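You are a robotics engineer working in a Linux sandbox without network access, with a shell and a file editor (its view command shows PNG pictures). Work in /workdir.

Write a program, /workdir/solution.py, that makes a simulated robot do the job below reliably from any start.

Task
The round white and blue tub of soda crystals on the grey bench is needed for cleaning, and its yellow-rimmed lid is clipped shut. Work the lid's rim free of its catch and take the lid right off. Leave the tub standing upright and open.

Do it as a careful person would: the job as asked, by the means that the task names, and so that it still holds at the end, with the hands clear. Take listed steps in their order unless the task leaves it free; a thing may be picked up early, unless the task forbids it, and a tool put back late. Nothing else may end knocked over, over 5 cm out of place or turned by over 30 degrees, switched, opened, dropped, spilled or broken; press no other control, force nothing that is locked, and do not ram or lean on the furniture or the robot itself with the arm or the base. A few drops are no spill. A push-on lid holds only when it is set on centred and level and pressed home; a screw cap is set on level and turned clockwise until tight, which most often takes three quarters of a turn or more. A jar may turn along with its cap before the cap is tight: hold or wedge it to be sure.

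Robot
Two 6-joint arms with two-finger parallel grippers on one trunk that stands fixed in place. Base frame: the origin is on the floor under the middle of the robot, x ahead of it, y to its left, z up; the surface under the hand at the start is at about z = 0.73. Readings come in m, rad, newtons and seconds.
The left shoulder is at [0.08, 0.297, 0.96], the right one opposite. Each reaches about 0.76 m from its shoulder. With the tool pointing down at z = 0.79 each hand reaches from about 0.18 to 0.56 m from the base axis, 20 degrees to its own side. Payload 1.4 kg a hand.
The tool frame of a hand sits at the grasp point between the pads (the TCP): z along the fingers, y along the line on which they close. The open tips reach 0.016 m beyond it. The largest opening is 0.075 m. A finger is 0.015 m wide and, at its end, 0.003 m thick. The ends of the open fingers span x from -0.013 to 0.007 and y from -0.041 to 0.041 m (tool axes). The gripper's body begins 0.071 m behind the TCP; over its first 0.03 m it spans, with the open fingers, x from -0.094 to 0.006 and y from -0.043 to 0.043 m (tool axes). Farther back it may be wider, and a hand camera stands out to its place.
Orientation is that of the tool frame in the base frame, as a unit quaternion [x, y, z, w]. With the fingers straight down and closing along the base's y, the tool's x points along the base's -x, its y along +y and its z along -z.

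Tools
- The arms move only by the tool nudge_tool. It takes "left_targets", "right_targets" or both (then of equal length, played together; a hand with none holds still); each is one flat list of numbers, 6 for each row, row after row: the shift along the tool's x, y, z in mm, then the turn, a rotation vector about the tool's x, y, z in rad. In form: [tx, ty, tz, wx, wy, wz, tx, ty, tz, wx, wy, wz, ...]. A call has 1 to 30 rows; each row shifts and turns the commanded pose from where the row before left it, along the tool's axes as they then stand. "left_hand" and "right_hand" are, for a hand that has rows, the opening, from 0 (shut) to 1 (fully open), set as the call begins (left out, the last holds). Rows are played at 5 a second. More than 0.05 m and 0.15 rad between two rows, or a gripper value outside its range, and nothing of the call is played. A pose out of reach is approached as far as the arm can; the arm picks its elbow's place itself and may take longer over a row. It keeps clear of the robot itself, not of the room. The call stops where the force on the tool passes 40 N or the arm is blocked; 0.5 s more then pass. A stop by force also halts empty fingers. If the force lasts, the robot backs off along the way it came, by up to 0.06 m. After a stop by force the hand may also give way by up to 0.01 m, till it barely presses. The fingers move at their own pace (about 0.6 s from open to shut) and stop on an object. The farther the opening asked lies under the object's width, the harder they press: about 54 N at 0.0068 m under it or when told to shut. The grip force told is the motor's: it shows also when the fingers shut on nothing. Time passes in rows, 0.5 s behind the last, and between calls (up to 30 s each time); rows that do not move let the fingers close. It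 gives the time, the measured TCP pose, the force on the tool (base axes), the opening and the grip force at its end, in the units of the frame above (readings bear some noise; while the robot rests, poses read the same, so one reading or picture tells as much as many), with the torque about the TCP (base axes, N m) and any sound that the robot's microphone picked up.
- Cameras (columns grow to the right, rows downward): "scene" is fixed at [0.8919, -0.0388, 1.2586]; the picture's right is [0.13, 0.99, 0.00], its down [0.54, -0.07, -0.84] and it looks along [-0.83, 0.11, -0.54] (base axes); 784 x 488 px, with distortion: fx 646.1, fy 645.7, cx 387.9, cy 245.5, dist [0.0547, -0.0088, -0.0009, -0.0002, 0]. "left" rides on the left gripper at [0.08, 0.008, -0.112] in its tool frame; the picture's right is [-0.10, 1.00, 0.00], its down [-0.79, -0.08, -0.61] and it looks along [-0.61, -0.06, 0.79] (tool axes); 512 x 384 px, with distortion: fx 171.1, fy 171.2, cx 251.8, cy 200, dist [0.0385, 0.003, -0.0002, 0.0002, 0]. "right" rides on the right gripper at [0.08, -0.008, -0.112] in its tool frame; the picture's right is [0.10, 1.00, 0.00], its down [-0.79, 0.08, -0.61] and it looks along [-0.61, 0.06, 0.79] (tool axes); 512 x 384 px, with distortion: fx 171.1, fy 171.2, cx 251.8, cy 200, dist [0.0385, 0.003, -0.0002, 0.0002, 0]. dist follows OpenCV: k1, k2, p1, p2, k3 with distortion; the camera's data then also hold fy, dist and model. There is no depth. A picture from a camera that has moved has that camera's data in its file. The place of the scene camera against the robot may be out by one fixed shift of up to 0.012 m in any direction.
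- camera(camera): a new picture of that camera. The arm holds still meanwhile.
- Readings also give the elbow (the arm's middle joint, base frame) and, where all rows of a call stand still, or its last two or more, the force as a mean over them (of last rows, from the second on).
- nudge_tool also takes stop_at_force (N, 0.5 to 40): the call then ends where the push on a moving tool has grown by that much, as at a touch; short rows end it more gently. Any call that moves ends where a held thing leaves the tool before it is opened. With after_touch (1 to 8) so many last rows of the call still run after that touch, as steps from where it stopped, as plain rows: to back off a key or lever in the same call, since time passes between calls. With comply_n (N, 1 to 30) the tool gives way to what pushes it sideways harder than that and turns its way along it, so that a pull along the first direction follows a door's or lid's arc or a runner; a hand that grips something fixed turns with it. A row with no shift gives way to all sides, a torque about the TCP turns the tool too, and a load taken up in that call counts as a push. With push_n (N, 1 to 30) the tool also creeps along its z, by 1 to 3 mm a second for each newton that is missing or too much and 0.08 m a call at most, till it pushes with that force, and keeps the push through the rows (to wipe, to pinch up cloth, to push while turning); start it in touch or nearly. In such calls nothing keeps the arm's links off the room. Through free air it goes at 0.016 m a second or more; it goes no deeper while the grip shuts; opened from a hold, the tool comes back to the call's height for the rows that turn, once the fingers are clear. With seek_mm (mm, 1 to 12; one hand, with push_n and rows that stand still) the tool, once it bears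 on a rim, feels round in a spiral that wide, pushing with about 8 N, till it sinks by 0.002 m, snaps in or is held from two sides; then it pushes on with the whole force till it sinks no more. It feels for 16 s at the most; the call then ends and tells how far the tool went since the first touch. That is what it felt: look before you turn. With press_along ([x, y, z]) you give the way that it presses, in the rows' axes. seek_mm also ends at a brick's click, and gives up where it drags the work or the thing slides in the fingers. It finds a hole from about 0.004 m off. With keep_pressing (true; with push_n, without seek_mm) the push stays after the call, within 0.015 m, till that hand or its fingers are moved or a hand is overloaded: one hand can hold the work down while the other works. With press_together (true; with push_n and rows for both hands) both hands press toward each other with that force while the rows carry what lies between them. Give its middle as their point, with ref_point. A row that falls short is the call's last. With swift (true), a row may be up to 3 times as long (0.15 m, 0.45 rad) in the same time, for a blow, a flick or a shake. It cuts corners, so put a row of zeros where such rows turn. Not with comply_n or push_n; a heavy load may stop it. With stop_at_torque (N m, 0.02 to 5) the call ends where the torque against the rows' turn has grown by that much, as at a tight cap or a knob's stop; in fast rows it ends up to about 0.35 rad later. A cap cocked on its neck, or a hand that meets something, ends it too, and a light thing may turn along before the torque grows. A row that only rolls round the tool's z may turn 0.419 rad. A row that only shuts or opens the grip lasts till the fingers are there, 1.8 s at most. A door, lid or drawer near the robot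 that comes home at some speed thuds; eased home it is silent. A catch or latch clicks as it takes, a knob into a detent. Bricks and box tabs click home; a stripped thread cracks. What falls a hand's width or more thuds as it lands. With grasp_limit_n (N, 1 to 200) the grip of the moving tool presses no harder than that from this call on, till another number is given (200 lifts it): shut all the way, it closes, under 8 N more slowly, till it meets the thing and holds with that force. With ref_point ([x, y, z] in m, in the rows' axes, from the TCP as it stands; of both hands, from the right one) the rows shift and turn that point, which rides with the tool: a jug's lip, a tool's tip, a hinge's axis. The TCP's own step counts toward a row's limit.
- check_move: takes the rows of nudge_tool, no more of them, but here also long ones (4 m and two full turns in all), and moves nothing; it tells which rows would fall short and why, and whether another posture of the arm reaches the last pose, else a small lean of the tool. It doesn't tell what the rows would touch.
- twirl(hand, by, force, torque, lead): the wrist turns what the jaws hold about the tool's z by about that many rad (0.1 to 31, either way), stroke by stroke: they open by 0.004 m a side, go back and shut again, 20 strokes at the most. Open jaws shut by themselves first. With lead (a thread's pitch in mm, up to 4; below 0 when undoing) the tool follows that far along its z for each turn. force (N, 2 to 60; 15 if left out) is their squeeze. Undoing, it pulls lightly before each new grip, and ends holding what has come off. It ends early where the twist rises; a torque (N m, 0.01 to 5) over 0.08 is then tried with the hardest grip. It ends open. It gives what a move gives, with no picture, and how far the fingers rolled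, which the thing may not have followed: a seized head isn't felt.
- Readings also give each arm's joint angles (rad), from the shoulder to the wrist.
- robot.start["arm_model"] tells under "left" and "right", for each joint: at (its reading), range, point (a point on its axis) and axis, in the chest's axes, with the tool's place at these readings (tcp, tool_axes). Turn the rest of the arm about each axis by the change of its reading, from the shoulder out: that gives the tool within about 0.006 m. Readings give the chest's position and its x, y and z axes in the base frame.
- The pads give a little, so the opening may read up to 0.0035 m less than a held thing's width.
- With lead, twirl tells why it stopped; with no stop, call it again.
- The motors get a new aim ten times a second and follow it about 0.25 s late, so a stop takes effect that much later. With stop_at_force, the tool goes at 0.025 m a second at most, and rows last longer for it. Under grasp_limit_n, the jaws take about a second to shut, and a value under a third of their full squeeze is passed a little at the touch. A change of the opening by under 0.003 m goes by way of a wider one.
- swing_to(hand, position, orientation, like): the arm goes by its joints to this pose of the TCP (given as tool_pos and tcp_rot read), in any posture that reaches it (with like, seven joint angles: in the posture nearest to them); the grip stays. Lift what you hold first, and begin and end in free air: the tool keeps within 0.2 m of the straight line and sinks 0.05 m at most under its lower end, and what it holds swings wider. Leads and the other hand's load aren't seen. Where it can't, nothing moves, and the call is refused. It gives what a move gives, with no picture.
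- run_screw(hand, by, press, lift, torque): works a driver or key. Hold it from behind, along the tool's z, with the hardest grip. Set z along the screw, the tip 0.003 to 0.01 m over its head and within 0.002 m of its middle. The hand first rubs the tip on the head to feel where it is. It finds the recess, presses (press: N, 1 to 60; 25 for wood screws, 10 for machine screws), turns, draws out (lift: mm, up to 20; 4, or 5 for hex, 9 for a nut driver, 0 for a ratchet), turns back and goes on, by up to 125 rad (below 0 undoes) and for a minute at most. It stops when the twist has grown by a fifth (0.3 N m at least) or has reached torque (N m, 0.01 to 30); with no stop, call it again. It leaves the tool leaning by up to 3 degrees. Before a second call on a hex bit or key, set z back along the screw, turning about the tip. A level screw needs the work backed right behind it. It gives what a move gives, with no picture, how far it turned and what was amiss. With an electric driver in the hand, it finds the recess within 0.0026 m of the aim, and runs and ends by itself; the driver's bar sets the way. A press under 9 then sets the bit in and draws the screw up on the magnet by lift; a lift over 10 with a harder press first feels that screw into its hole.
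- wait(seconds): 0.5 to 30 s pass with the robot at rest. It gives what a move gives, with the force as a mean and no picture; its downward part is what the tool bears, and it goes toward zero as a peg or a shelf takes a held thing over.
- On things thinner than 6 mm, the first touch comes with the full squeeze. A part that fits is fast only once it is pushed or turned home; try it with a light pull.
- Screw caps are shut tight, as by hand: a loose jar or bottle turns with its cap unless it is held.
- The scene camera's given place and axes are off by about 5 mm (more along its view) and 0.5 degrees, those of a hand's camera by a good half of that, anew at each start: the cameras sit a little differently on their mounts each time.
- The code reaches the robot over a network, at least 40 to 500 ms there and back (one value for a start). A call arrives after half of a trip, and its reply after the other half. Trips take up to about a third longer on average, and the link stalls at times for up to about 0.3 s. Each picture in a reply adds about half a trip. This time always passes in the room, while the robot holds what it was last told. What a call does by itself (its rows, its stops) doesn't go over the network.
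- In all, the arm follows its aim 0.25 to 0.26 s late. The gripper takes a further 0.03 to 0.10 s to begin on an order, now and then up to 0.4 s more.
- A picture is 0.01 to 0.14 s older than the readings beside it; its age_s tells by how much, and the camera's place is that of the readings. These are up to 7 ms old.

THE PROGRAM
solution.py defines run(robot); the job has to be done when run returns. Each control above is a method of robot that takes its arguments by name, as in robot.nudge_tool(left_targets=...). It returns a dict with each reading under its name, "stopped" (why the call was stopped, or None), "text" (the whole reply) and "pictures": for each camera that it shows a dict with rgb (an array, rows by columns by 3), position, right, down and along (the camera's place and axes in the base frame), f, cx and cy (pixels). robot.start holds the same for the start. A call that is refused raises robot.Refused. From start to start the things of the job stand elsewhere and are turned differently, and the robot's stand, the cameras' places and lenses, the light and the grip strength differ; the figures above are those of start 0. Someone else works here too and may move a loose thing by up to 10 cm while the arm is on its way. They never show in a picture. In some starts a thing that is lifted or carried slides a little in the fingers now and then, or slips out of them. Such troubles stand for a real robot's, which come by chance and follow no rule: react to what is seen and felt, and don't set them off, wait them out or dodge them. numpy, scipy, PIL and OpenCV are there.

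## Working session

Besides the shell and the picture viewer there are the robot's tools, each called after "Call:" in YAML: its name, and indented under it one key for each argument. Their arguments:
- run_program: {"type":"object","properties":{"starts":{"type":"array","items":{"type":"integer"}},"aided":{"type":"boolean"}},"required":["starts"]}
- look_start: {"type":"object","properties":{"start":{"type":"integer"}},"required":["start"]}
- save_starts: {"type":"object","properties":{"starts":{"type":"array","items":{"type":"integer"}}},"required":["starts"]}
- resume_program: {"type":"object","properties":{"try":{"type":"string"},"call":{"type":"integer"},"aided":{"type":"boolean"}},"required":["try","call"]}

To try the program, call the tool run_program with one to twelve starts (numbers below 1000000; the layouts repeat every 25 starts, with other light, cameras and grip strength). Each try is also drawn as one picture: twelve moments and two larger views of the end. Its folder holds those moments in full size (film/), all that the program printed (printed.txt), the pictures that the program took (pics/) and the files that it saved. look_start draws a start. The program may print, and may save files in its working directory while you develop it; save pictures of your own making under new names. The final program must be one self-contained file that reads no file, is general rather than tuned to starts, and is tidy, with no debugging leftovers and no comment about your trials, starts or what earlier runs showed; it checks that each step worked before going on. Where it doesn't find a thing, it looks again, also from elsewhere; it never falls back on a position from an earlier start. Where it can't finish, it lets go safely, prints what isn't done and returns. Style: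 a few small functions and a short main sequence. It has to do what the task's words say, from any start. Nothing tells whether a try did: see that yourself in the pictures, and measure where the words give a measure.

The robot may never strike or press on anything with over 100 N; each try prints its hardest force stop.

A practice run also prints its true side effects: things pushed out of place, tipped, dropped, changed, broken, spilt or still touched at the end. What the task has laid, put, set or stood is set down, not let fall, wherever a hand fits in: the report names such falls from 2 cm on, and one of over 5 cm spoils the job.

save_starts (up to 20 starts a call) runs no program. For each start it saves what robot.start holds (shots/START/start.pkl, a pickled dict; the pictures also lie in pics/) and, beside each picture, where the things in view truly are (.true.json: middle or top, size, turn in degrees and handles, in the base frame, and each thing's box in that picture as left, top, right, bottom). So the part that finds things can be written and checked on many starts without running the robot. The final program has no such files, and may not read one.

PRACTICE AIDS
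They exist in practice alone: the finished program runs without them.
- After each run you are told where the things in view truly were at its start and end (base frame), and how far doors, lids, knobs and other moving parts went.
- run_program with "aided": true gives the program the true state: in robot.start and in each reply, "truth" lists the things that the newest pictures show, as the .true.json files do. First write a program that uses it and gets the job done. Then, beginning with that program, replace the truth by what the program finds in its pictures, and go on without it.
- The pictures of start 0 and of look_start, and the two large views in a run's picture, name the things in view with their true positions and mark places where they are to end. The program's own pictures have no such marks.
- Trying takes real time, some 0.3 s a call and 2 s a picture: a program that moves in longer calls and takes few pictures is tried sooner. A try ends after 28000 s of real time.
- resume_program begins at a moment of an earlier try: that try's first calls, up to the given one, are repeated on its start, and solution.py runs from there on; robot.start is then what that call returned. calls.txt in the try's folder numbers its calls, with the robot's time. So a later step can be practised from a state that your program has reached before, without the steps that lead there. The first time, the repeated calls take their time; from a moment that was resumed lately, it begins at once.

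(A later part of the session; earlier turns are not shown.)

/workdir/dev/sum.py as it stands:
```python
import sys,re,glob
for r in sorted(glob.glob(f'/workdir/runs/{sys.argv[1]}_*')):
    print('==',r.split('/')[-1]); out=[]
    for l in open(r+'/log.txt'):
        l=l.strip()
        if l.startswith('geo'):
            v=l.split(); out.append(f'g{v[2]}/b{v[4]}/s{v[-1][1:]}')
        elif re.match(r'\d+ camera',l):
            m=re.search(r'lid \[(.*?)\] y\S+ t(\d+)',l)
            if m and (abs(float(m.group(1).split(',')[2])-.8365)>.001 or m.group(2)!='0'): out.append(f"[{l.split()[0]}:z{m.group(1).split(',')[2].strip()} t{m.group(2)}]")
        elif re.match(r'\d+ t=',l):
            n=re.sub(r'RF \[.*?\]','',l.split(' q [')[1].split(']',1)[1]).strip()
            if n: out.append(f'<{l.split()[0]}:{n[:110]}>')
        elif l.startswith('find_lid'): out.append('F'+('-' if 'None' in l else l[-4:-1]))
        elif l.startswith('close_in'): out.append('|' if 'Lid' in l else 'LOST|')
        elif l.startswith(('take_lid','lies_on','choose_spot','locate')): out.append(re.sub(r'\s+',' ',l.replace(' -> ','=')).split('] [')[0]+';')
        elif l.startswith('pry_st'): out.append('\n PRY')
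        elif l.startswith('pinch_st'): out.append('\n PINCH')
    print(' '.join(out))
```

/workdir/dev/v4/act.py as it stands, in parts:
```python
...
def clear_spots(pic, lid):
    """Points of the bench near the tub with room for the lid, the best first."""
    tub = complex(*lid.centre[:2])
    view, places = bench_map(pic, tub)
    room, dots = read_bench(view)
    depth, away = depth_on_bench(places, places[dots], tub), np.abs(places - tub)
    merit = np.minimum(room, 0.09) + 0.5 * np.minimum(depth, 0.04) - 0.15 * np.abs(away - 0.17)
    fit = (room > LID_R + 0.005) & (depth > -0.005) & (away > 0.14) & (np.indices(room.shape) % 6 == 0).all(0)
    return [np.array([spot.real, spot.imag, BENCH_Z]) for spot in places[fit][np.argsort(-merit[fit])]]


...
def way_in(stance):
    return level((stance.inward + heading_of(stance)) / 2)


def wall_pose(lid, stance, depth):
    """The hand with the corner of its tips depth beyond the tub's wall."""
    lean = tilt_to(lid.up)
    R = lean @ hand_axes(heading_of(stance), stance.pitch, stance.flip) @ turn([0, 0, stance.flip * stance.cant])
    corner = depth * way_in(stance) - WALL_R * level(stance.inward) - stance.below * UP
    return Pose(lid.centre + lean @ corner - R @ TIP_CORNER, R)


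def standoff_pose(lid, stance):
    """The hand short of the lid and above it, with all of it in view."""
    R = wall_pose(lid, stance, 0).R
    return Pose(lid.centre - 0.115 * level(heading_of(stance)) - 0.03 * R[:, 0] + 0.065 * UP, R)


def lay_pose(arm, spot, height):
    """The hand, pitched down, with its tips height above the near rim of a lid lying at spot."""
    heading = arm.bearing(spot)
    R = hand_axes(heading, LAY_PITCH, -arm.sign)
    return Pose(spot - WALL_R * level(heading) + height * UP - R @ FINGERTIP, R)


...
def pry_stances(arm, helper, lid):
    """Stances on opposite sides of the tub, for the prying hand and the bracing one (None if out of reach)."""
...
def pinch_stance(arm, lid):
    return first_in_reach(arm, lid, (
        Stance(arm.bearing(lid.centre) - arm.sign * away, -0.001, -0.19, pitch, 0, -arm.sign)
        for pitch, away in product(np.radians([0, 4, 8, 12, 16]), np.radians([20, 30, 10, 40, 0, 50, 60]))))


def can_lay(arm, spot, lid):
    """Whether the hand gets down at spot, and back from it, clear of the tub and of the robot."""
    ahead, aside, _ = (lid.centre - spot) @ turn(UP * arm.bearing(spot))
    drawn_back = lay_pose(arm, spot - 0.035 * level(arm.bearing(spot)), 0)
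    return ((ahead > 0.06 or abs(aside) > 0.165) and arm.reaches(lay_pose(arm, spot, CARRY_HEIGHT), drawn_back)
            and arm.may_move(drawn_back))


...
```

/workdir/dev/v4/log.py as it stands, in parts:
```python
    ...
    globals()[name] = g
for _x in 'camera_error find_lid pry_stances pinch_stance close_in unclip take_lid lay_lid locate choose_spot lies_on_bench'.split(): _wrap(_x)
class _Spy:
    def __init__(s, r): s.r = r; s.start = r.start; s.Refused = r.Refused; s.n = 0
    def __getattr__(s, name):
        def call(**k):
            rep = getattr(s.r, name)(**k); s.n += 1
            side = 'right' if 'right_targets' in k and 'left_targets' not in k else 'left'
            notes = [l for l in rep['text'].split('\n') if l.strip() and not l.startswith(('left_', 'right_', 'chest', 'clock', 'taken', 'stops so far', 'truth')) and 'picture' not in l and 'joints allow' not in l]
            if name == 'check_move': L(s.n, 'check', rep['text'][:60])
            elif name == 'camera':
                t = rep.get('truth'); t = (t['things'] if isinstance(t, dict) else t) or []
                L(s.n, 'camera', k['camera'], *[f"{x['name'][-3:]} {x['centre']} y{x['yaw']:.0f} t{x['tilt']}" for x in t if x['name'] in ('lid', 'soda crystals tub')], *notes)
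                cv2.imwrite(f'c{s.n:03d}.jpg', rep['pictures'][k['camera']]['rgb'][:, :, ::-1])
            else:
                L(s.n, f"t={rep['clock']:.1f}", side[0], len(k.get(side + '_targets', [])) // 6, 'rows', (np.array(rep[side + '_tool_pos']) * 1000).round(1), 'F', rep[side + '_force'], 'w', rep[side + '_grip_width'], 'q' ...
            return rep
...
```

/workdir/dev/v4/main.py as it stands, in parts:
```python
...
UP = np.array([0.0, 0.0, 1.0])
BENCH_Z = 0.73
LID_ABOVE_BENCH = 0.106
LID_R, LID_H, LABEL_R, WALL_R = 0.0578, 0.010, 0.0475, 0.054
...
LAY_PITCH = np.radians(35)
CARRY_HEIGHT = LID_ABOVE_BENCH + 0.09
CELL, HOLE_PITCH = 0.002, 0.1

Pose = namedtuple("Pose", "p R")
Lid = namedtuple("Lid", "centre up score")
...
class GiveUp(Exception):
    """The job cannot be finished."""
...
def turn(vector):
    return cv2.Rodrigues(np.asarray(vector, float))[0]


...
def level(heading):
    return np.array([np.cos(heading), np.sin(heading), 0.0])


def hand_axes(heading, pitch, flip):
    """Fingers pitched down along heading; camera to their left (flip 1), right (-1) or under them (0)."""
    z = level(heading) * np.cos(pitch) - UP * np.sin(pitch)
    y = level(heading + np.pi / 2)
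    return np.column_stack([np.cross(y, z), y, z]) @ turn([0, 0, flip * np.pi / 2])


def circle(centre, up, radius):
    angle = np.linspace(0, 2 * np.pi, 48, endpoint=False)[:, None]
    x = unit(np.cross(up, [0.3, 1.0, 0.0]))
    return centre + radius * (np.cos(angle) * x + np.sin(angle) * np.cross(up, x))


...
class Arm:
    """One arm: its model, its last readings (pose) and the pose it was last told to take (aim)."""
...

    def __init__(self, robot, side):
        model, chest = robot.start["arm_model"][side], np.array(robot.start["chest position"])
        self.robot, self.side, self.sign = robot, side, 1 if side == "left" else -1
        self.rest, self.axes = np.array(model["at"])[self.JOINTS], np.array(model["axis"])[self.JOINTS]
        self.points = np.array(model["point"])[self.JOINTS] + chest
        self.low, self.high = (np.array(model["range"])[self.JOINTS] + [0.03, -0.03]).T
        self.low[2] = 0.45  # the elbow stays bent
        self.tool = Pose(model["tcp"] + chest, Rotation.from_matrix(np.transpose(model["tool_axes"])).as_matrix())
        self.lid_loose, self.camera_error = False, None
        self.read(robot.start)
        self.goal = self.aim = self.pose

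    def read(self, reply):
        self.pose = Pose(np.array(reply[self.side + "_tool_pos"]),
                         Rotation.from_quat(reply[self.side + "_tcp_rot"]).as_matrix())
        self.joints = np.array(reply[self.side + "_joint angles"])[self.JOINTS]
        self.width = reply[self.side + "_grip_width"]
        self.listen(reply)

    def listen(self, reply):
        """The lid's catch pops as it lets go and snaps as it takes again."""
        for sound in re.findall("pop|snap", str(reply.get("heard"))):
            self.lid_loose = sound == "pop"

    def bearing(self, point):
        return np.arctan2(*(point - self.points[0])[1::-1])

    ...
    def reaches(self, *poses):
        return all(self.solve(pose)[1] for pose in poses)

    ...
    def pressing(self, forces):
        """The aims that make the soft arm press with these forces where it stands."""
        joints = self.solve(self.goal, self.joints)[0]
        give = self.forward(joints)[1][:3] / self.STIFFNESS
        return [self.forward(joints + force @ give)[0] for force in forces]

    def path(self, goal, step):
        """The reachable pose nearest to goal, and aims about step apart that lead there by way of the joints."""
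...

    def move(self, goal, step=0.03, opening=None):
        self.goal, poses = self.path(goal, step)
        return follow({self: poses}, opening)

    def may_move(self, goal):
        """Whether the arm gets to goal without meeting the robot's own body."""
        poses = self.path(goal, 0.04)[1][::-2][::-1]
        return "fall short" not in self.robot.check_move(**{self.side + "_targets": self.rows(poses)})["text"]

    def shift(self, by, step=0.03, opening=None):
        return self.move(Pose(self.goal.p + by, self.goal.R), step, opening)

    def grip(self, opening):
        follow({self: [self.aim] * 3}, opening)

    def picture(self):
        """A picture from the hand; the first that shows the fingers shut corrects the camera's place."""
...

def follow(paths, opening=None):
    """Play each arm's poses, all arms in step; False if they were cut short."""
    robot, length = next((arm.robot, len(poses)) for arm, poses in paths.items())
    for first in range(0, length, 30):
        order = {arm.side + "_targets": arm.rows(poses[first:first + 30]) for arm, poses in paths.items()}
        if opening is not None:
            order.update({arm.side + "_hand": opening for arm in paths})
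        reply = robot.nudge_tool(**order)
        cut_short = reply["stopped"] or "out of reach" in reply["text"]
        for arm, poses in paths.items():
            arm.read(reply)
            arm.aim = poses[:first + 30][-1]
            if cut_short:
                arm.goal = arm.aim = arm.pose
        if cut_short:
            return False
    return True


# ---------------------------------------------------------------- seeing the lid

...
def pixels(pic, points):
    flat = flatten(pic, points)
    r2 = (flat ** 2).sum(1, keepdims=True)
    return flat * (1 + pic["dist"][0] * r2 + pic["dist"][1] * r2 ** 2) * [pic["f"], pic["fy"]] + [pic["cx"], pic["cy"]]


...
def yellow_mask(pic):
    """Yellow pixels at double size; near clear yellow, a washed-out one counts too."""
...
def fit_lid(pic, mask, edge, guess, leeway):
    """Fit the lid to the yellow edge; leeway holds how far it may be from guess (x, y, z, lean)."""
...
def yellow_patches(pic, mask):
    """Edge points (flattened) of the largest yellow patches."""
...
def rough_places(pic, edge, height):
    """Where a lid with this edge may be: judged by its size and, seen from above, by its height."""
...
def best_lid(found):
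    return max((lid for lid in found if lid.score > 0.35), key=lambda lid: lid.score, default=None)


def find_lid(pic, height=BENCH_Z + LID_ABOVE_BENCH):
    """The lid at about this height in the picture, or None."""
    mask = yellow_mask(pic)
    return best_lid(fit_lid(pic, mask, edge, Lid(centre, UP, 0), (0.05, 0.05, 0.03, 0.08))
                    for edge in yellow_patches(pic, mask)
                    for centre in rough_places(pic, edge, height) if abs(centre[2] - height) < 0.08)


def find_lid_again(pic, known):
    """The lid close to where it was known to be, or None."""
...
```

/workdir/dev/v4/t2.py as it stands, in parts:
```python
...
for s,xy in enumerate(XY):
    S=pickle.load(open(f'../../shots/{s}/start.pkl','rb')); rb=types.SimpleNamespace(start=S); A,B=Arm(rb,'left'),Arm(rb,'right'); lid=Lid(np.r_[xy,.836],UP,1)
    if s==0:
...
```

View /workdir/dev/v.png

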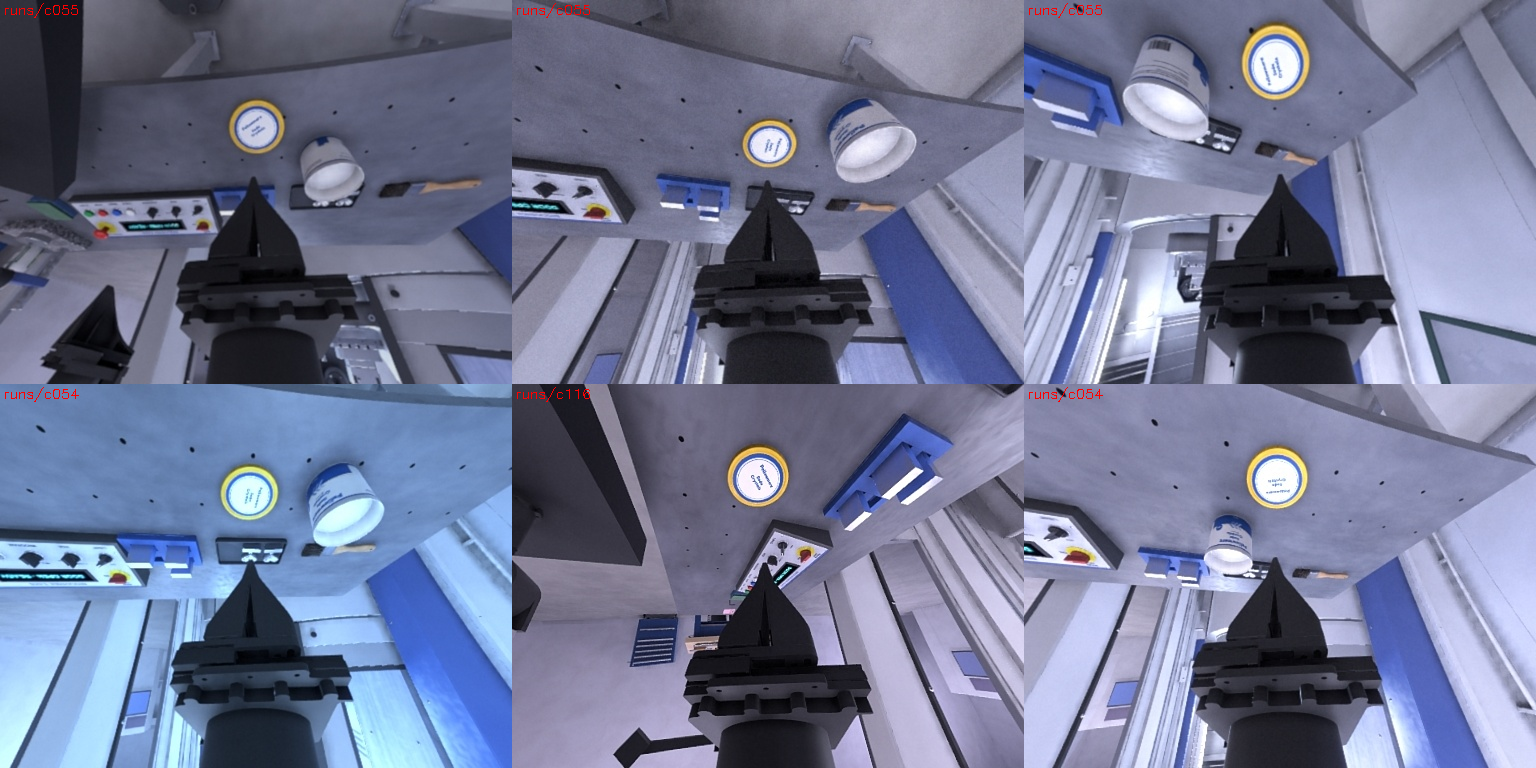

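```bash
cd /workdir/dev/v4 && python3 - <<'EOF'
s=open('main.py').read()
def rep(a,b):
    global s
    assert s.count(a)==1,(a,s.count(a)); s=s.replace(a,b)
rep("def __init__(self, robot, side):","def __init__(self, robot, side, sounds):")
rep("self.lid_loose, self.camera_error = False, None","self.sounds, self.camera_error = sounds, None")
rep(s[s.index("    def listen("):s.index("    def bearing(")],'''    def listen(self, reply):
        self.sounds += re.findall("pop|snap", str(reply.get("heard")))

''')
rep('''    def move(self, goal, step=0.03, opening=None):
        self.goal, poses = self.path(goal, step)
        return follow({self: poses}, opening)
''','''    def move(self, goal, step=0.03, opening=None, **stops):
        self.goal, poses = self.path(goal, step)
        follow({self: poses}, opening, **stops)
''')
rep('''    def shift(self, by, step=0.03, opening=None):
        return self.move(Pose(self.goal.p + by, self.goal.R), step, opening)
''','''    def shift(self, by, step=0.03, **stops):
        self.move(Pose(self.goal.p + by, self.goal.R), step, **stops)
''')
rep(s[s.index("def follow("):s.index("# ---------------------------------------------------------------- seeing the lid")],'''def follow(paths, opening=None, **stops):
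    """Play each arm's poses, all arms in step; where they are cut short, the arms' aims stay there."""
    robot, length = next((arm.robot, len(poses)) for arm, poses in paths.items())
    hands = {} if opening is None else {arm.side + "_hand": opening for arm in paths}
    for first in range(0, length, 30):
        rows = {arm.side + "_targets": arm.rows(poses[first:first + 30]) for arm, poses in paths.items()}
        reply = robot.nudge_tool(**rows, **hands, **stops)
        for arm, poses in paths.items():
            arm.read(reply)
            arm.aim = poses[:first + 30][-1]
        if reply["stopped"] or any(float(gap) > 0.004 for gap in re.findall(r"short by ([\\d.]+) m", reply["text"])):
            for arm in paths:
                arm.goal = arm.aim = arm.pose
            return


''')
rep('''    mask = yellow_mask(pic)
    return best_lid(fit_lid(pic, mask, edge, Lid(centre, UP, 0), (0.05, 0.05, 0.03, 0.08))
                    for edge in yellow_patches(pic, mask)
                    for centre in rough_places(pic, edge, height) if abs(centre[2] - height) < 0.08)
''','''    mask = yellow_mask(pic)
    found = [fit_lid(pic, mask, edge, Lid(centre, UP, 0), (0.05, 0.05, 0.03, 0.08))
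             for edge in yellow_patches(pic, mask)
             for centre in rough_places(pic, edge, height) if abs(centre[2] - height) < 0.08]
    return best_lid(lid for lid in found if abs(lid.centre[2] - height) < 0.05)
''')
rep("CARRY_HEIGHT = LID_ABOVE_BENCH + 0.09\n","LIFT = 0.09\n")
open('main.py','w').write(s)

s=open('act.py').read()
rep("(room > LID_R + 0.005) & (depth > -0.005) & (away > 0.14) & (np.indices(room.shape) % 6 == 0).all(0)","(room > LID_R + 0.005) & (depth > -0.005) & (np.indices(room.shape) % 8 == 0).all(0)")
s=s[:s.index("def can_lay(")]+'''def clears_tub(arm, spot, lid, margin):
    """Whether the lid at spot, and the hand that lays it there, keep off the tub."""
    ahead, aside, _ = (lid.centre - spot) @ turn(UP * arm.bearing(spot))
    return np.hypot(ahead, aside) > 0.125 + margin and (ahead > 0.045 + margin or abs(aside) > 0.145 + margin)


def can_lay(arm, spot):
    drawn_back = lay_pose(arm, spot - 0.035 * level(arm.bearing(spot)), 0)
    return arm.reaches(lay_pose(arm, spot, LID_ABOVE_BENCH + LIFT), drawn_back) and arm.may_move(drawn_back)


# ---------------------------------------------------------------- looking

def rise(arm):
    if arm.goal.p[2] < BENCH_Z + 0.17:
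        arm.shift(UP * (BENCH_Z + 0.19 - arm.goal.p[2]))


def hover(arm, heading, reach, opening=None):
    """Hold the hand high over the bench, pointing down, at this heading and reach from the shoulder."""
    rise(arm)
    place = np.r_[(arm.points[0] + reach * level(heading))[:2], BENCH_Z + 0.275]
    arm.move(Pose(place, hand_axes(heading, 1.4, 0)), opening=opening)


def park(arm):
    hover(arm, 0.4 * arm.sign, 0.27)


def overlook(arm, point, short=0.14):
    """Take a picture from above, with the hand that much short of point."""
    hover(arm, arm.bearing(point), max(0.25, np.linalg.norm((point - arm.points[0])[:2]) - short), 0.0)
    return arm.picture()


def locate(arms):
    """Where the lid is on the tub: from the scene camera, else from a hand above the bench."""
    for arm in arms:
        park(arm)
    lid = find_lid(arm.robot.camera(camera="scene")["pictures"]["scene"])
    for (x, y), arm in product(((0.6, 0.05), (0.48, -0.05), (0.65, 0.25)), arms):
        if lid is None:
            lid = find_lid(overlook(arm, np.array([x, y * arm.sign, BENCH_Z])))
            park(arm)
    if lid is None:
        raise GiveUp("no lid is seen on the tub")
    return Lid(np.r_[lid.centre[:2], BENCH_Z + LID_ABOVE_BENCH], UP, lid.score)


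def choose_spot(arm, lid):
    """A clear patch of the bench on which the hand can lay the lid."""
    for aside, short in ((0, 0.24), (0.12, 0.12), (-0.12, 0.2), (0.2, 0.3)):
        pic = overlook(arm, lid.centre + arm.sign * aside * level(np.pi / 2), short)
        for spot in clear_spots(pic, lid):
            if clears_tub(arm, spot, lid, 0.02) and can_lay(arm, spot):
                return spot
    raise GiveUp("there is no room to lay the lid, which lies loose on the tub")


def lid_lies_on_bench(arm, spot):
    return any(find_lid(overlook(arm, spot, short), BENCH_Z + LID_H) for short in (0.1, 0.2))


def tub_stands_open(arm, lid):
    """Whether the white inside of the tub shows where its lid was."""
    for short in (0.14, 0.2):
        pic = overlook(arm, lid.centre, short)
        white = pic["rgb"].min(2).astype(np.float32)
        mouth, around = (np.median(cv2.remap(white, pixels(pic, ring).astype(np.float32)[None], None, cv2.INTER_LINEAR))
                         for ring in (circle(lid.centre, UP, 0.025), circle(lid.centre, UP, 0.1)))
        if mouth > 1.25 * around:
            return True
    return False


# ---------------------------------------------------------------- working the lid

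def lid_is_loose(arm):
    """The catch pops as it lets go, and snaps if it takes again."""
    return arm.sounds[-1:] == ["pop"]


def holds_lid(arm):
    return 0.004 < arm.width < 0.014


def close_in(arm, lid, stance, opening):
    """Bring the tips near the wall by the hand's camera; the lid as that shows it, or None if it has gone."""
    arm.move(standoff_pose(lid, stance), opening=opening)
    seen = find_lid(arm.picture())
    if seen is None or np.linalg.norm((seen.centre - lid.centre)[:2]) > 0.05:
        return None
    for depth, step in ((-0.03, 0.02), (-0.008, 0.006)):
        arm.move(wall_pose(seen, stance, depth), step)
        seen = find_lid_again(arm.picture(), seen)
        if seen is None:
            return None
    return seen


def back_off(arm, stance):
    arm.shift(-0.035 * way_in(stance), 0.01)
    rise(arm)


def squeeze(stances, forces):
    follow({arm: arm.pressing(np.outer(forces, level(stance.inward))) for arm, stance in stances.items()})


def pry(arm, stances, lid, force):
    """With the tub pressed between the hands, open the arm's tips between wall and rim; the lid as last seen."""
    near = []
    for hand, stance in stances.items():
        near.append(hand)
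        seen = close_in(hand, lid, stance, 0.0)
        if seen is None:
            break
        hand.move(wall_pose(seen, stance, -0.001), 0.004)
    else:
        squeeze(stances, np.linspace(0, force, 10))
        arm.grip(0.3)
        squeeze(stances, np.linspace(force, 0, 8))
    for hand in reversed(near):
        back_off(hand, stances[hand])
    return seen


def unclip(arms):
    """Pry at the rim until the catch lets go; the arm that reaches the lid, and where the lid is."""
    for force in (8, 8, 10, 10, 13, 13):
        lid = locate(arms)
        for arm, helper in (arms, arms[::-1]):
            stance, brace = pry_stances(arm, helper, lid)
            if stance:
                break
        else:
            raise GiveUp("the tub is out of reach")
        if not lid_is_loose(arm):
            seen = pry(arm, {helper: brace, arm: stance}, lid, force) if brace else pry(arm, {arm: stance}, lid, 3)
            lid = seen._replace(up=UP) if seen else lid
            park(helper)
        if lid_is_loose(arm):
            return arm, lid
    raise GiveUp("the lid is still clipped on")


def take_lid(arm, lid, spot):
    """Pinch the loose lid by its rim and lift it clear of the tub; where it was, or None if it is not held."""
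    stance = pinch_stance(arm, lid)
    if stance is None:
        raise GiveUp("the loose lid is out of reach")
    seen = close_in(arm, lid, stance, 0.45)
    if seen and clears_tub(arm, spot, seen, 0):
        arm.move(wall_pose(seen, stance, 0.006), 0.004)
        arm.grip(0.0)
        if holds_lid(arm) and lid_is_loose(arm):
            arm.shift(LIFT * UP, 0.008)
            if holds_lid(arm):
                return seen
        arm.grip(0.45)
    back_off(arm, stance)
    return None


def lay_lid(arm, spot):
    """Lower the lid's far edge onto the bench, then let the near edge down on the lower finger."""
    far_edge_down = 2 * LID_R * np.sin(LAY_PITCH)
    for height, step in ((LID_ABOVE_BENCH + LIFT, 0.02), (far_edge_down + 0.03, 0.02), (far_edge_down - 0.003, 0.005)):
        arm.move(lay_pose(arm, spot, height), step)
        if not holds_lid(arm):
            print("The lid slipped out of the fingers.")
            return
    arm.picture()  #DEV
    arm.grip(0.25)
    arm.picture()  #DEV
    arm.move(lay_pose(arm, spot, 0.009), 0.005, stop_at_force=15)
    arm.picture()  #DEV
    arm.shift(-0.03 * level(arm.bearing(spot)), 0.006)


def let_go(arm):
    if holds_lid(arm):
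        arm.shift(-(arm.goal.p[2] - BENCH_Z) * UP, 0.005, stop_at_force=8)
        arm.grip(0.45)
    rise(arm)


def open_tub(arms):
    for _ in range(4):
        arm, lid = unclip(arms)
        spot = choose_spot(arm, lid)
        taken = take_lid(arm, lid, spot)
        if taken:
            lay_lid(arm, np.r_[spot[:2], taken.centre[2] - LID_ABOVE_BENCH])
        if lid_lies_on_bench(arm, spot):
            if not tub_stands_open(arm, taken or lid):
                raise GiveUp("the lid is off, but the tub is not seen standing open")
            return
    raise GiveUp("the lid is still on the tub")


def run(robot):
    sounds = []
    arms = [Arm(robot, side, sounds) for side in ("left", "right")]
    try:
        open_tub(arms)
        print("The tub stands open and its lid lies on the bench.")
    except (GiveUp, robot.Refused) as trouble:
        print("Not done:", trouble)
        for arm in arms:
            let_go(arm)
'''
open('act.py','w').write(s)
s=open('log.py').read()
s=s.replace("lies_on_bench'","lid_lies_on_bench tub_stands_open'").replace("'camera_error find_lid","'camera_error find_lid")
s=s.replace("t = rep.get('truth'); t =","t = rep.get('truth') or []; t =")
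open('log.py','w').write(s)
s=open('../sum.py').read()
s=s.replace("('take_lid','lies_on','choose_spot','locate')","('take_lid','lid_lies_on','choose_spot','locate','tub_stands')")
open('../sum.py','w').write(s)
EOF
sed -i "s/Arm(rb,'left'),Arm(rb,'right')/Arm(rb,'left',[]),Arm(rb,'right',[])/" ts.py t2.py
cat > mkfinal.sh <<'EOF'
#!/bin/bash
cd /workdir/dev/v4; cat main.py act.py | grep -v '#DEV' > /workdir/solution.py
EOF
chmod +x mkfinal.sh; ./mk.sh log.py; python3 -m pyflakes /workdir/solution.py 2>&1 | head; python3 t7.py | head -1
```

```text
python3.13: No module named pyflakes
scene 19/79 5/81 7/78 32/54 11/57 7/79 12/77 8/77 9/79 5/81 6/83 19/67 11/61 13/81 8/82 9/78 10/77 17/94 1/88 7/76 2/77 18/78 10/78 8/80 15/77 5/72 5/79 12/75 13/80 12/93 3/78 6/79 14/81 3/76 18/84 8/83 5/77 9/79 6/72 5/90Traceback (most recent call last):
  File "/workdir/dev/v4/t7.py", line 20, in <module>
    with Pool(2) as P: r=np.array(P.map(f,g))
         ~~~~^^^
    return Pool(processes, initializer, initargs, maxtasksperchild,
                context=self.get_context())
    self._repopulate_pool()
    ~~~~~~~~~~~~~~~~~~~~~^^
    return self._repopulate_pool_static(self._ctx, self.Process,
           ~~~~~~~~~~~~~~~~~~~~~~~~~~~~^^^^^^^^^^^^^^^^^^^^^^^^^
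                                        self._processes,
                                        ^^^^^^^^^^^^^^^^
    ...<3 lines>...
                                        self._maxtasksperchild,
                                        ^^^^^^^^^^^^^^^^^^^^^^^
                                        self._wrap_exception)
                                        ^^^^^^^^^^^^^^^^^^^^^
    w.start()
    ~~~~~~~^^
    self._popen = self._Popen(self)
                  ~~~~~~~~~~~^^^^^^
    return Popen(process_obj)
    util._flush_std_streams()
    ~~~~~~~~~~~~~~~~~~~~~~~^^
    sys.stdout.flush()
    ~~~~~~~~~~~~~~~~^^
BrokenPipeError: [Errno 32] Broken pipe
Exception ignored on flushing sys.stdout:
BrokenPipeError: [Errno 32] Broken pipe
```

Call:
run_program:
  starts: [100,116,205,207]
  aided: true

```text
start 100: the program ran to its end; ended at 92 s after 66 calls; force stops 0; side effects: none; picture: runs/032_start100/film.png
truly, at the start (base frame, m): soda crystals tub middle [0.454, 0.066, 0.784], turned -94.0 degrees; lid middle [0.454, 0.066, 0.836], turned -94.0 degrees; chip brush middle [0.557, 0.15, 0.738], turned -86.0 degrees; milled heart middle [0.578, -0.056, 0.743], turned -86.0 degrees; milled heart middle [0.578, -0.122, 0.743], turned -93.0 degrees; parts tray middle [0.577, -0.12, 0.739], turned -89.0 degrees; aluminium blank middle [0.552, -0.318, 0.771], turned -90.0 degrees
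truly, at the end (base frame, m): soda crystals tub middle [0.457, 0.059, 0.784], turned -98.0 degrees; light switch middle [0.428, -0.555, 0.782], turned to 60.0 degrees (shut 0.0, open 60.0); main switch middle [0.502, -0.558, 0.795], turned to 90.0 degrees (shut 0.0, open 90.0); vice switch middle [0.428, -0.625, 0.782], turned to 0.0 degrees (shut 0.0, open 60.0); aluminium blank middle [0.552, -0.403, 0.771], turned -90.0 degrees; aluminium blank middle [0.552, -0.318, 0.771], turned -90.0 degrees; chip brush middle [0.557, 0.15, 0.738], turned -86.0 degrees; blank rack middle [0.577, -0.36, 0.741], turned -90.0 degrees; program switch middle [0.428, -0.7, 0.782], turned to 0.0 degrees (shut 0.0, open 60.0); aluminium blank middle [0.602, -0.318, 0.771], turned -90.0 degrees; lid middle [0.387, -0.135, 0.735], turned -82.0 degrees; milled heart middle [0.578, -0.056, 0.743], turned -86.0 degrees
truly, parts that move: light switch turns from 0 (shut) to 60 (open) degrees: 60 at the start, 60 to 60 on the way, 60 at the end; main switch turns from 0 (shut) to 90 (open) degrees: 90 at the start, 90 to 90 on the way, 90 at the end; vice switch turns from 0 (shut) to 60 (open) degrees: 0 at the start, 0 to 0 on the way, 0 at the end; program switch turns from 0 (shut) to 60 (open) degrees: 0 at the start, 0 to 0 on the way, 0 at the end; table button slides from 0 (shut) to 4 (open) mm: -0 at the start, -0 to -0 on the way, -0 at the end
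The tub stands open and its lid lies on the bench.

start 116: the program ran to its end; ended at 100 s after 51 calls; force stops 0; side effects: none; picture: runs/032_start116/film.png
truly, at the start (base frame, m): soda crystals tub middle [0.496, 0.03, 0.784], turned -169.0 degrees; aluminium blank middle [0.495, -0.297, 0.771], turned -135.0 degrees; light switch middle [0.37, -0.448, 0.782], turned to 60.0 degrees (shut 0.0, open 60.0); lid middle [0.496, 0.03, 0.836], turned -169.0 degrees; aluminium blank middle [0.555, -0.237, 0.771], turned -135.0 degrees; blank rack middle [0.542, -0.285, 0.741], turned -135.0 degrees; main switch middle [0.42, -0.502, 0.795], turned to 90.0 degrees (shut 0.0, open 90.0); aluminium blank middle [0.59, -0.273, 0.771], turned -135.0 degrees; vice switch middle [0.32, -0.497, 0.782], turned to 0.0 degrees (shut 0.0, open 60.0); milled heart middle [0.711, -0.117, 0.743], turned -138.0 degrees; parts tray middle [0.712, -0.115, 0.739], turned -134.0 degrees
truly, at the end (base frame, m): soda crystals tub middle [0.498, 0.025, 0.784], turned -170.0 degrees; light switch middle [0.37, -0.448, 0.782], turned to 60.0 degrees (shut 0.0, open 60.0); vice switch middle [0.32, -0.497, 0.782], turned to 0.0 degrees (shut 0.0, open 60.0); main switch middle [0.42, -0.502, 0.795], turned to 90.0 degrees (shut 0.0, open 90.0); program switch middle [0.267, -0.55, 0.782], turned to 0.0 degrees (shut 0.0, open 60.0); table button middle [0.217, -0.602, 0.775], slid to -0.0 (shut 0.0, open 0.004); aluminium blank middle [0.495, -0.297, 0.771], turned -135.0 degrees; reset button middle [0.186, -0.634, 0.775], slid to -0.0 (shut 0.0, open 0.004); blank rack middle [0.542, -0.285, 0.741], turned -135.0 degrees; stop button middle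 [0.154, -0.666, 0.775], slid to -0.0 (shut 0.0, open 0.004); lid middle [0.427, -0.157, 0.735], turned -139.0 degrees; aluminium blank middle [0.555, -0.237, 0.771], turned -135.0 degrees; aluminium blank middle [0.59, -0.273, 0.771], turned -135.0 degrees; emergency stop middle [0.175, -0.744, 0.807], slid to 0.0 (shut 0.0, open 0.008); start button middle [0.122, -0.697, 0.775], slid to -0.0 (shut 0.0, open 0.004)
truly, parts that move: light switch turns from 0 (shut) to 60 (open) degrees: 60 at the start, 60 to 60 on the way, 60 at the end; main switch turns from 0 (shut) to 90 (open) degrees: 90 at the start, 90 to 90 on the way, 90 at the end; vice switch turns from 0 (shut) to 60 (open) degrees: 0 at the start, 0 to 0 on the way, 0 at the end; program switch turns from 0 (shut) to 60 (open) degrees: 0 at the start, 0 to 0 on the way, 0 at the end; table button slides from 0 (shut) to 4 (open) mm: -0 at the start, -0 to -0 on the way, -0 at the end; reset button slides from 0 (shut) to 4 (open) mm: -0 at the start, -0 to -0 on the way, -0 at the end; stop button slides from 0 (shut) to 4 (open) mm: -0 at the start, -0 to -0 on the way, -0 at the end; emergency stop slides from 0 (shut) to 8 (open) mm: 0 at the start, 0 to 0 on the way, 0 at the end
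The tub stands open and its lid lies on the bench.

start 205: the program ran to its end; ended at 84 s after 51 calls; force stops 0; side effects: none; picture: runs/032_start205/film.png
truly, at the start (base frame, m): soda crystals tub middle [0.576, -0.045, 0.784], turned -54.0 degrees; light switch middle [0.405, -0.412, 0.782], turned to 60.0 degrees (shut 0.0, open 60.0); aluminium blank middle [0.537, -0.328, 0.771], turned -135.0 degrees; aluminium blank middle [0.597, -0.268, 0.771], turned -135.0 degrees; lid middle [0.576, -0.045, 0.836], turned -54.0 degrees; vice switch middle [0.356, -0.462, 0.782], turned to 0.0 degrees (shut 0.0, open 60.0); main switch middle [0.455, -0.467, 0.795], turned to 90.0 degrees (shut 0.0, open 90.0); blank rack middle [0.585, -0.316, 0.741], turned -135.0 degrees; aluminium blank middle [0.633, -0.304, 0.771], turned -135.0 degrees; program switch middle [0.303, -0.515, 0.782], turned to 0.0 degrees (shut 0.0, open 60.0); milled heart middle [0.754, -0.148, 0.743], turned -138.0 degrees; parts tray middle [0.754, -0.146, 0.739], turned -134.0 degrees
truly, at the end (base frame, m): soda crystals tub middle [0.579, -0.049, 0.784], turned -55.0 degrees; vice switch middle [0.356, -0.462, 0.782], turned to 0.0 degrees (shut 0.0, open 60.0); light switch middle [0.405, -0.412, 0.782], turned to 60.0 degrees (shut 0.0, open 60.0); program switch middle [0.303, -0.515, 0.782], turned to 0.0 degrees (shut 0.0, open 60.0); main switch middle [0.455, -0.467, 0.795], turned to 90.0 degrees (shut 0.0, open 90.0); table button middle [0.253, -0.567, 0.775], slid to -0.0 (shut 0.0, open 0.004); reset button middle [0.221, -0.598, 0.775], slid to -0.0 (shut 0.0, open 0.004); lid middle [0.437, -0.15, 0.735], turned -40.0 degrees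; aluminium blank middle [0.537, -0.328, 0.771], turned -135.0 degrees; stop button middle [0.189, -0.63, 0.775], slid to -0.0 (shut 0.0, open 0.004); emergency stop middle [0.211, -0.708, 0.807], slid to 0.0 (shut 0.0, open 0.008); start button middle [0.157, -0.662, 0.775], slid to -0.0 (shut 0.0, open 0.004); blank rack middle [0.585, -0.316, 0.741], turned -135.0 degrees; aluminium blank middle [0.597, -0.268, 0.771], turned -135.0 degrees; aluminium blank middle [0.633, -0.304, 0.771], turned -135.0 degrees; milled heart middle [0.754, -0.148, 0.743], turned -138.0 degrees
truly, parts that move: light switch turns from 0 (shut) to 60 (open) degrees: 60 at the start, 60 to 60 on the way, 60 at the end; vice switch turns from 0 (shut) to 60 (open) degrees: 0 at the start, 0 to 0 on the way, 0 at the end; main switch turns from 0 (shut) to 90 (open) degrees: 90 at the start, 90 to 90 on the way, 90 at the end; program switch turns from 0 (shut) to 60 (open) degrees: 0 at the start, 0 to 0 on the way, 0 at the end; emergency stop slides from 0 (shut) to 8 (open) mm: 0 at the start, 0 to 0 on the way, 0 at the end; table button slides from 0 (shut) to 4 (open) mm: -0 at the start, -0 to -0 on the way, -0 at the end; reset button slides from 0 (shut) to 4 (open) mm: -0 at the start, -0 to -0 on the way, -0 at the end; stop button slides from 0 (shut) to 4 (open) mm: -0 at the start, -0 to -0 on the way, -0 at the end
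The tub stands open and its lid lies on the bench.

start 207: the program ran to its end; ended at 100 s after 51 calls; force stops 0; side effects: bottom drawer was changed; picture: runs/032_start207/film.png
truly, at the start (base frame, m): soda crystals tub middle [0.552, -0.095, 0.784], turned -51.0 degrees; light switch middle [0.37, -0.448, 0.782], turned to 60.0 degrees (shut 0.0, open 60.0); aluminium blank middle [0.525, -0.387, 0.771], turned -135.0 degrees; main switch middle [0.42, -0.502, 0.795], turned to 90.0 degrees (shut 0.0, open 90.0); aluminium blank middle [0.585, -0.327, 0.771], turned -135.0 degrees; vice switch middle [0.32, -0.497, 0.782], turned to 0.0 degrees (shut 0.0, open 60.0); lid middle [0.552, -0.095, 0.836], turned -51.0 degrees; blank rack middle [0.573, -0.375, 0.741], turned -135.0 degrees; aluminium blank middle [0.62, -0.362, 0.771], turned -135.0 degrees; milled heart middle [0.742, -0.207, 0.743], turned -138.0 degrees; parts tray middle [0.742, -0.205, 0.739], turned -134.0 degrees
truly, at the end (base frame, m): soda crystals tub middle [0.554, -0.1, 0.784], turned -53.0 degrees; light switch middle [0.37, -0.448, 0.782], turned to 60.0 degrees (shut 0.0, open 60.0); vice switch middle [0.32, -0.497, 0.782], turned to 0.0 degrees (shut 0.0, open 60.0); main switch middle [0.42, -0.502, 0.795], turned to 90.0 degrees (shut 0.0, open 90.0); program switch middle [0.267, -0.55, 0.782], turned to 0.0 degrees (shut 0.0, open 60.0); lid middle [0.376, -0.135, 0.735], turned -40.0 degrees; table button middle [0.217, -0.602, 0.775], slid to -0.0 (shut 0.0, open 0.004); aluminium blank middle [0.525, -0.387, 0.771], turned -135.0 degrees; reset button middle [0.186, -0.634, 0.775], slid to -0.0 (shut 0.0, open 0.004); aluminium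 blank middle [0.585, -0.327, 0.771], turned -135.0 degrees; stop button middle [0.154, -0.666, 0.775], slid to -0.0 (shut 0.0, open 0.004); blank rack middle [0.573, -0.375, 0.741], turned -135.0 degrees; aluminium blank middle [0.62, -0.362, 0.771], turned -135.0 degrees; emergency stop middle [0.175, -0.744, 0.807], slid to 0.0 (shut 0.0, open 0.008); start button middle [0.122, -0.697, 0.775], slid to -0.0 (shut 0.0, open 0.004)
truly, parts that move: light switch turns from 0 (shut) to 60 (open) degrees: 60 at the start, 60 to 60 on the way, 60 at the end; main switch turns from 0 (shut) to 90 (open) degrees: 90 at the start, 90 to 90 on the way, 90 at the end; vice switch turns from 0 (shut) to 60 (open) degrees: 0 at the start, 0 to 0 on the way, 0 at the end; program switch turns from 0 (shut) to 60 (open) degrees: 0 at the start, 0 to 0 on the way, 0 at the end; table button slides from 0 (shut) to 4 (open) mm: -0 at the start, -0 to -0 on the way, -0 at the end; reset button slides from 0 (shut) to 4 (open) mm: -0 at the start, -0 to -0 on the way, -0 at the end; stop button slides from 0 (shut) to 4 (open) mm: -0 at the start, -0 to -0 on the way, -0 at the end; emergency stop slides from 0 (shut) to 8 (open) mm: 0 at the start, 0 to 0 on the way, 0 at the end
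The tub stands open and its lid lies on the bench.
```

```bash
cd /workdir && python3 dev/sum.py 032
```

```text
== 032_start100
F.75 locate=Lid([459.7 76.4 836. ; 
 PRY F.77 g30.5/b21.5/s.85 g9.8/b22.8/s.80 | F.72 g29.3/b12.2/s.94 g7.8/b14.2/s.91 | <19:heard: pop> choose_spot=[ 374.5 -140. 730. ]; 
 PINCH F.74 g32.7/b-1.3/s.97 g8.4/b0.7/s.95 | take_lid=Lid([439.5 65. 846.4; [56:z0.766 t33] [58:z0.761 t27] [60:z0.735 t0] [64:z0.735 t0] F.96 lid_lies_on_bench=True; [66:z0.735 t0] tub_stands_open=True;
== 032_start116
<1:the left upper arm leant on something, up to 14 N stopped in row 7 (left hand): the arm was blocked; the comma> <2:the left upper arm leant on something, up to 5 N> F.74 locate=Lid([503.1 33.5 836. ; 
 PRY F.77 g31.3/b19.4/s.86 g8.4/b22.4/s.77 | <11:the left upper arm leant on something, up to 10 N> F.77 g32.1/b13.2/s.97 g8.0/b14.9/s.98 | <19:heard: pop> [27:z0.84 t3] choose_spot=[ 413.9 -164.2 730. ]; 
 PINCH [30:z0.84 t3] F.71 [32:z0.84 t3] g33.3/b2.2/s.97 [34:z0.84 t3] g8.6/b5.4/s.99 | take_lid=Lid([481.3 24.3 845.4; [41:z0.767 t35] <42:left hand out of reach, approached as far as the arm can: row 1 (row 1: the arm can't take that pose from this> [43:z0.766 t33] [45:z0.737 t2] [49:z0.735 t0] F.95 lid_lies_on_bench=True; [51:z0.735 t0] tub_stands_open=True;
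== 032_start205
F.84 locate=Lid([571.6 -43.1 836. ; 
 PRY F.79 g30.5/b18.0/s.72 g6.8/b20.3/s.70 | F.61 g30.9/b11.0/s.97 g7.4/b12.0/s.98 | <19:heard: pop> choose_spot=[ 438.2 -159.9 730. ]; 
 PINCH F.78 g30.5/b1.0/s.96 g9.4/b0.3/s.95 | take_lid=Lid([568.9 -49.5 849.7; [41:z0.766 t34] [43:z0.765 t32] [45:z0.737 t2] [49:z0.735 t0] F.98 lid_lies_on_bench=True; [51:z0.735 t0] tub_stands_open=True;
== 032_start207
F.83 locate=Lid([553.8 -97.4 836. ; 
 PRY F.78 g28.1/b18.4/s.71 g8.6/b23.1/s.70 | <11:the left upper arm leant on something, up to 10 N> F.56 g29.9/b15.5/s.99 g9.1/b14.0/s.97 | <19:heard: pop> choose_spot=[ 399.4 -156.7 730. ]; 
 PINCH F.82 g33.6/b-2.3/s.97 g9.6/b2.0/s.98 | take_lid=Lid([558. -94.2 835.9; [41:z0.764 t30] [43:z0.735 t0] [45:z0.735 t0] [49:z0.735 t0] F.97 lid_lies_on_bench=True; [51:z0.735 t0] tub_stands_open=True;
```

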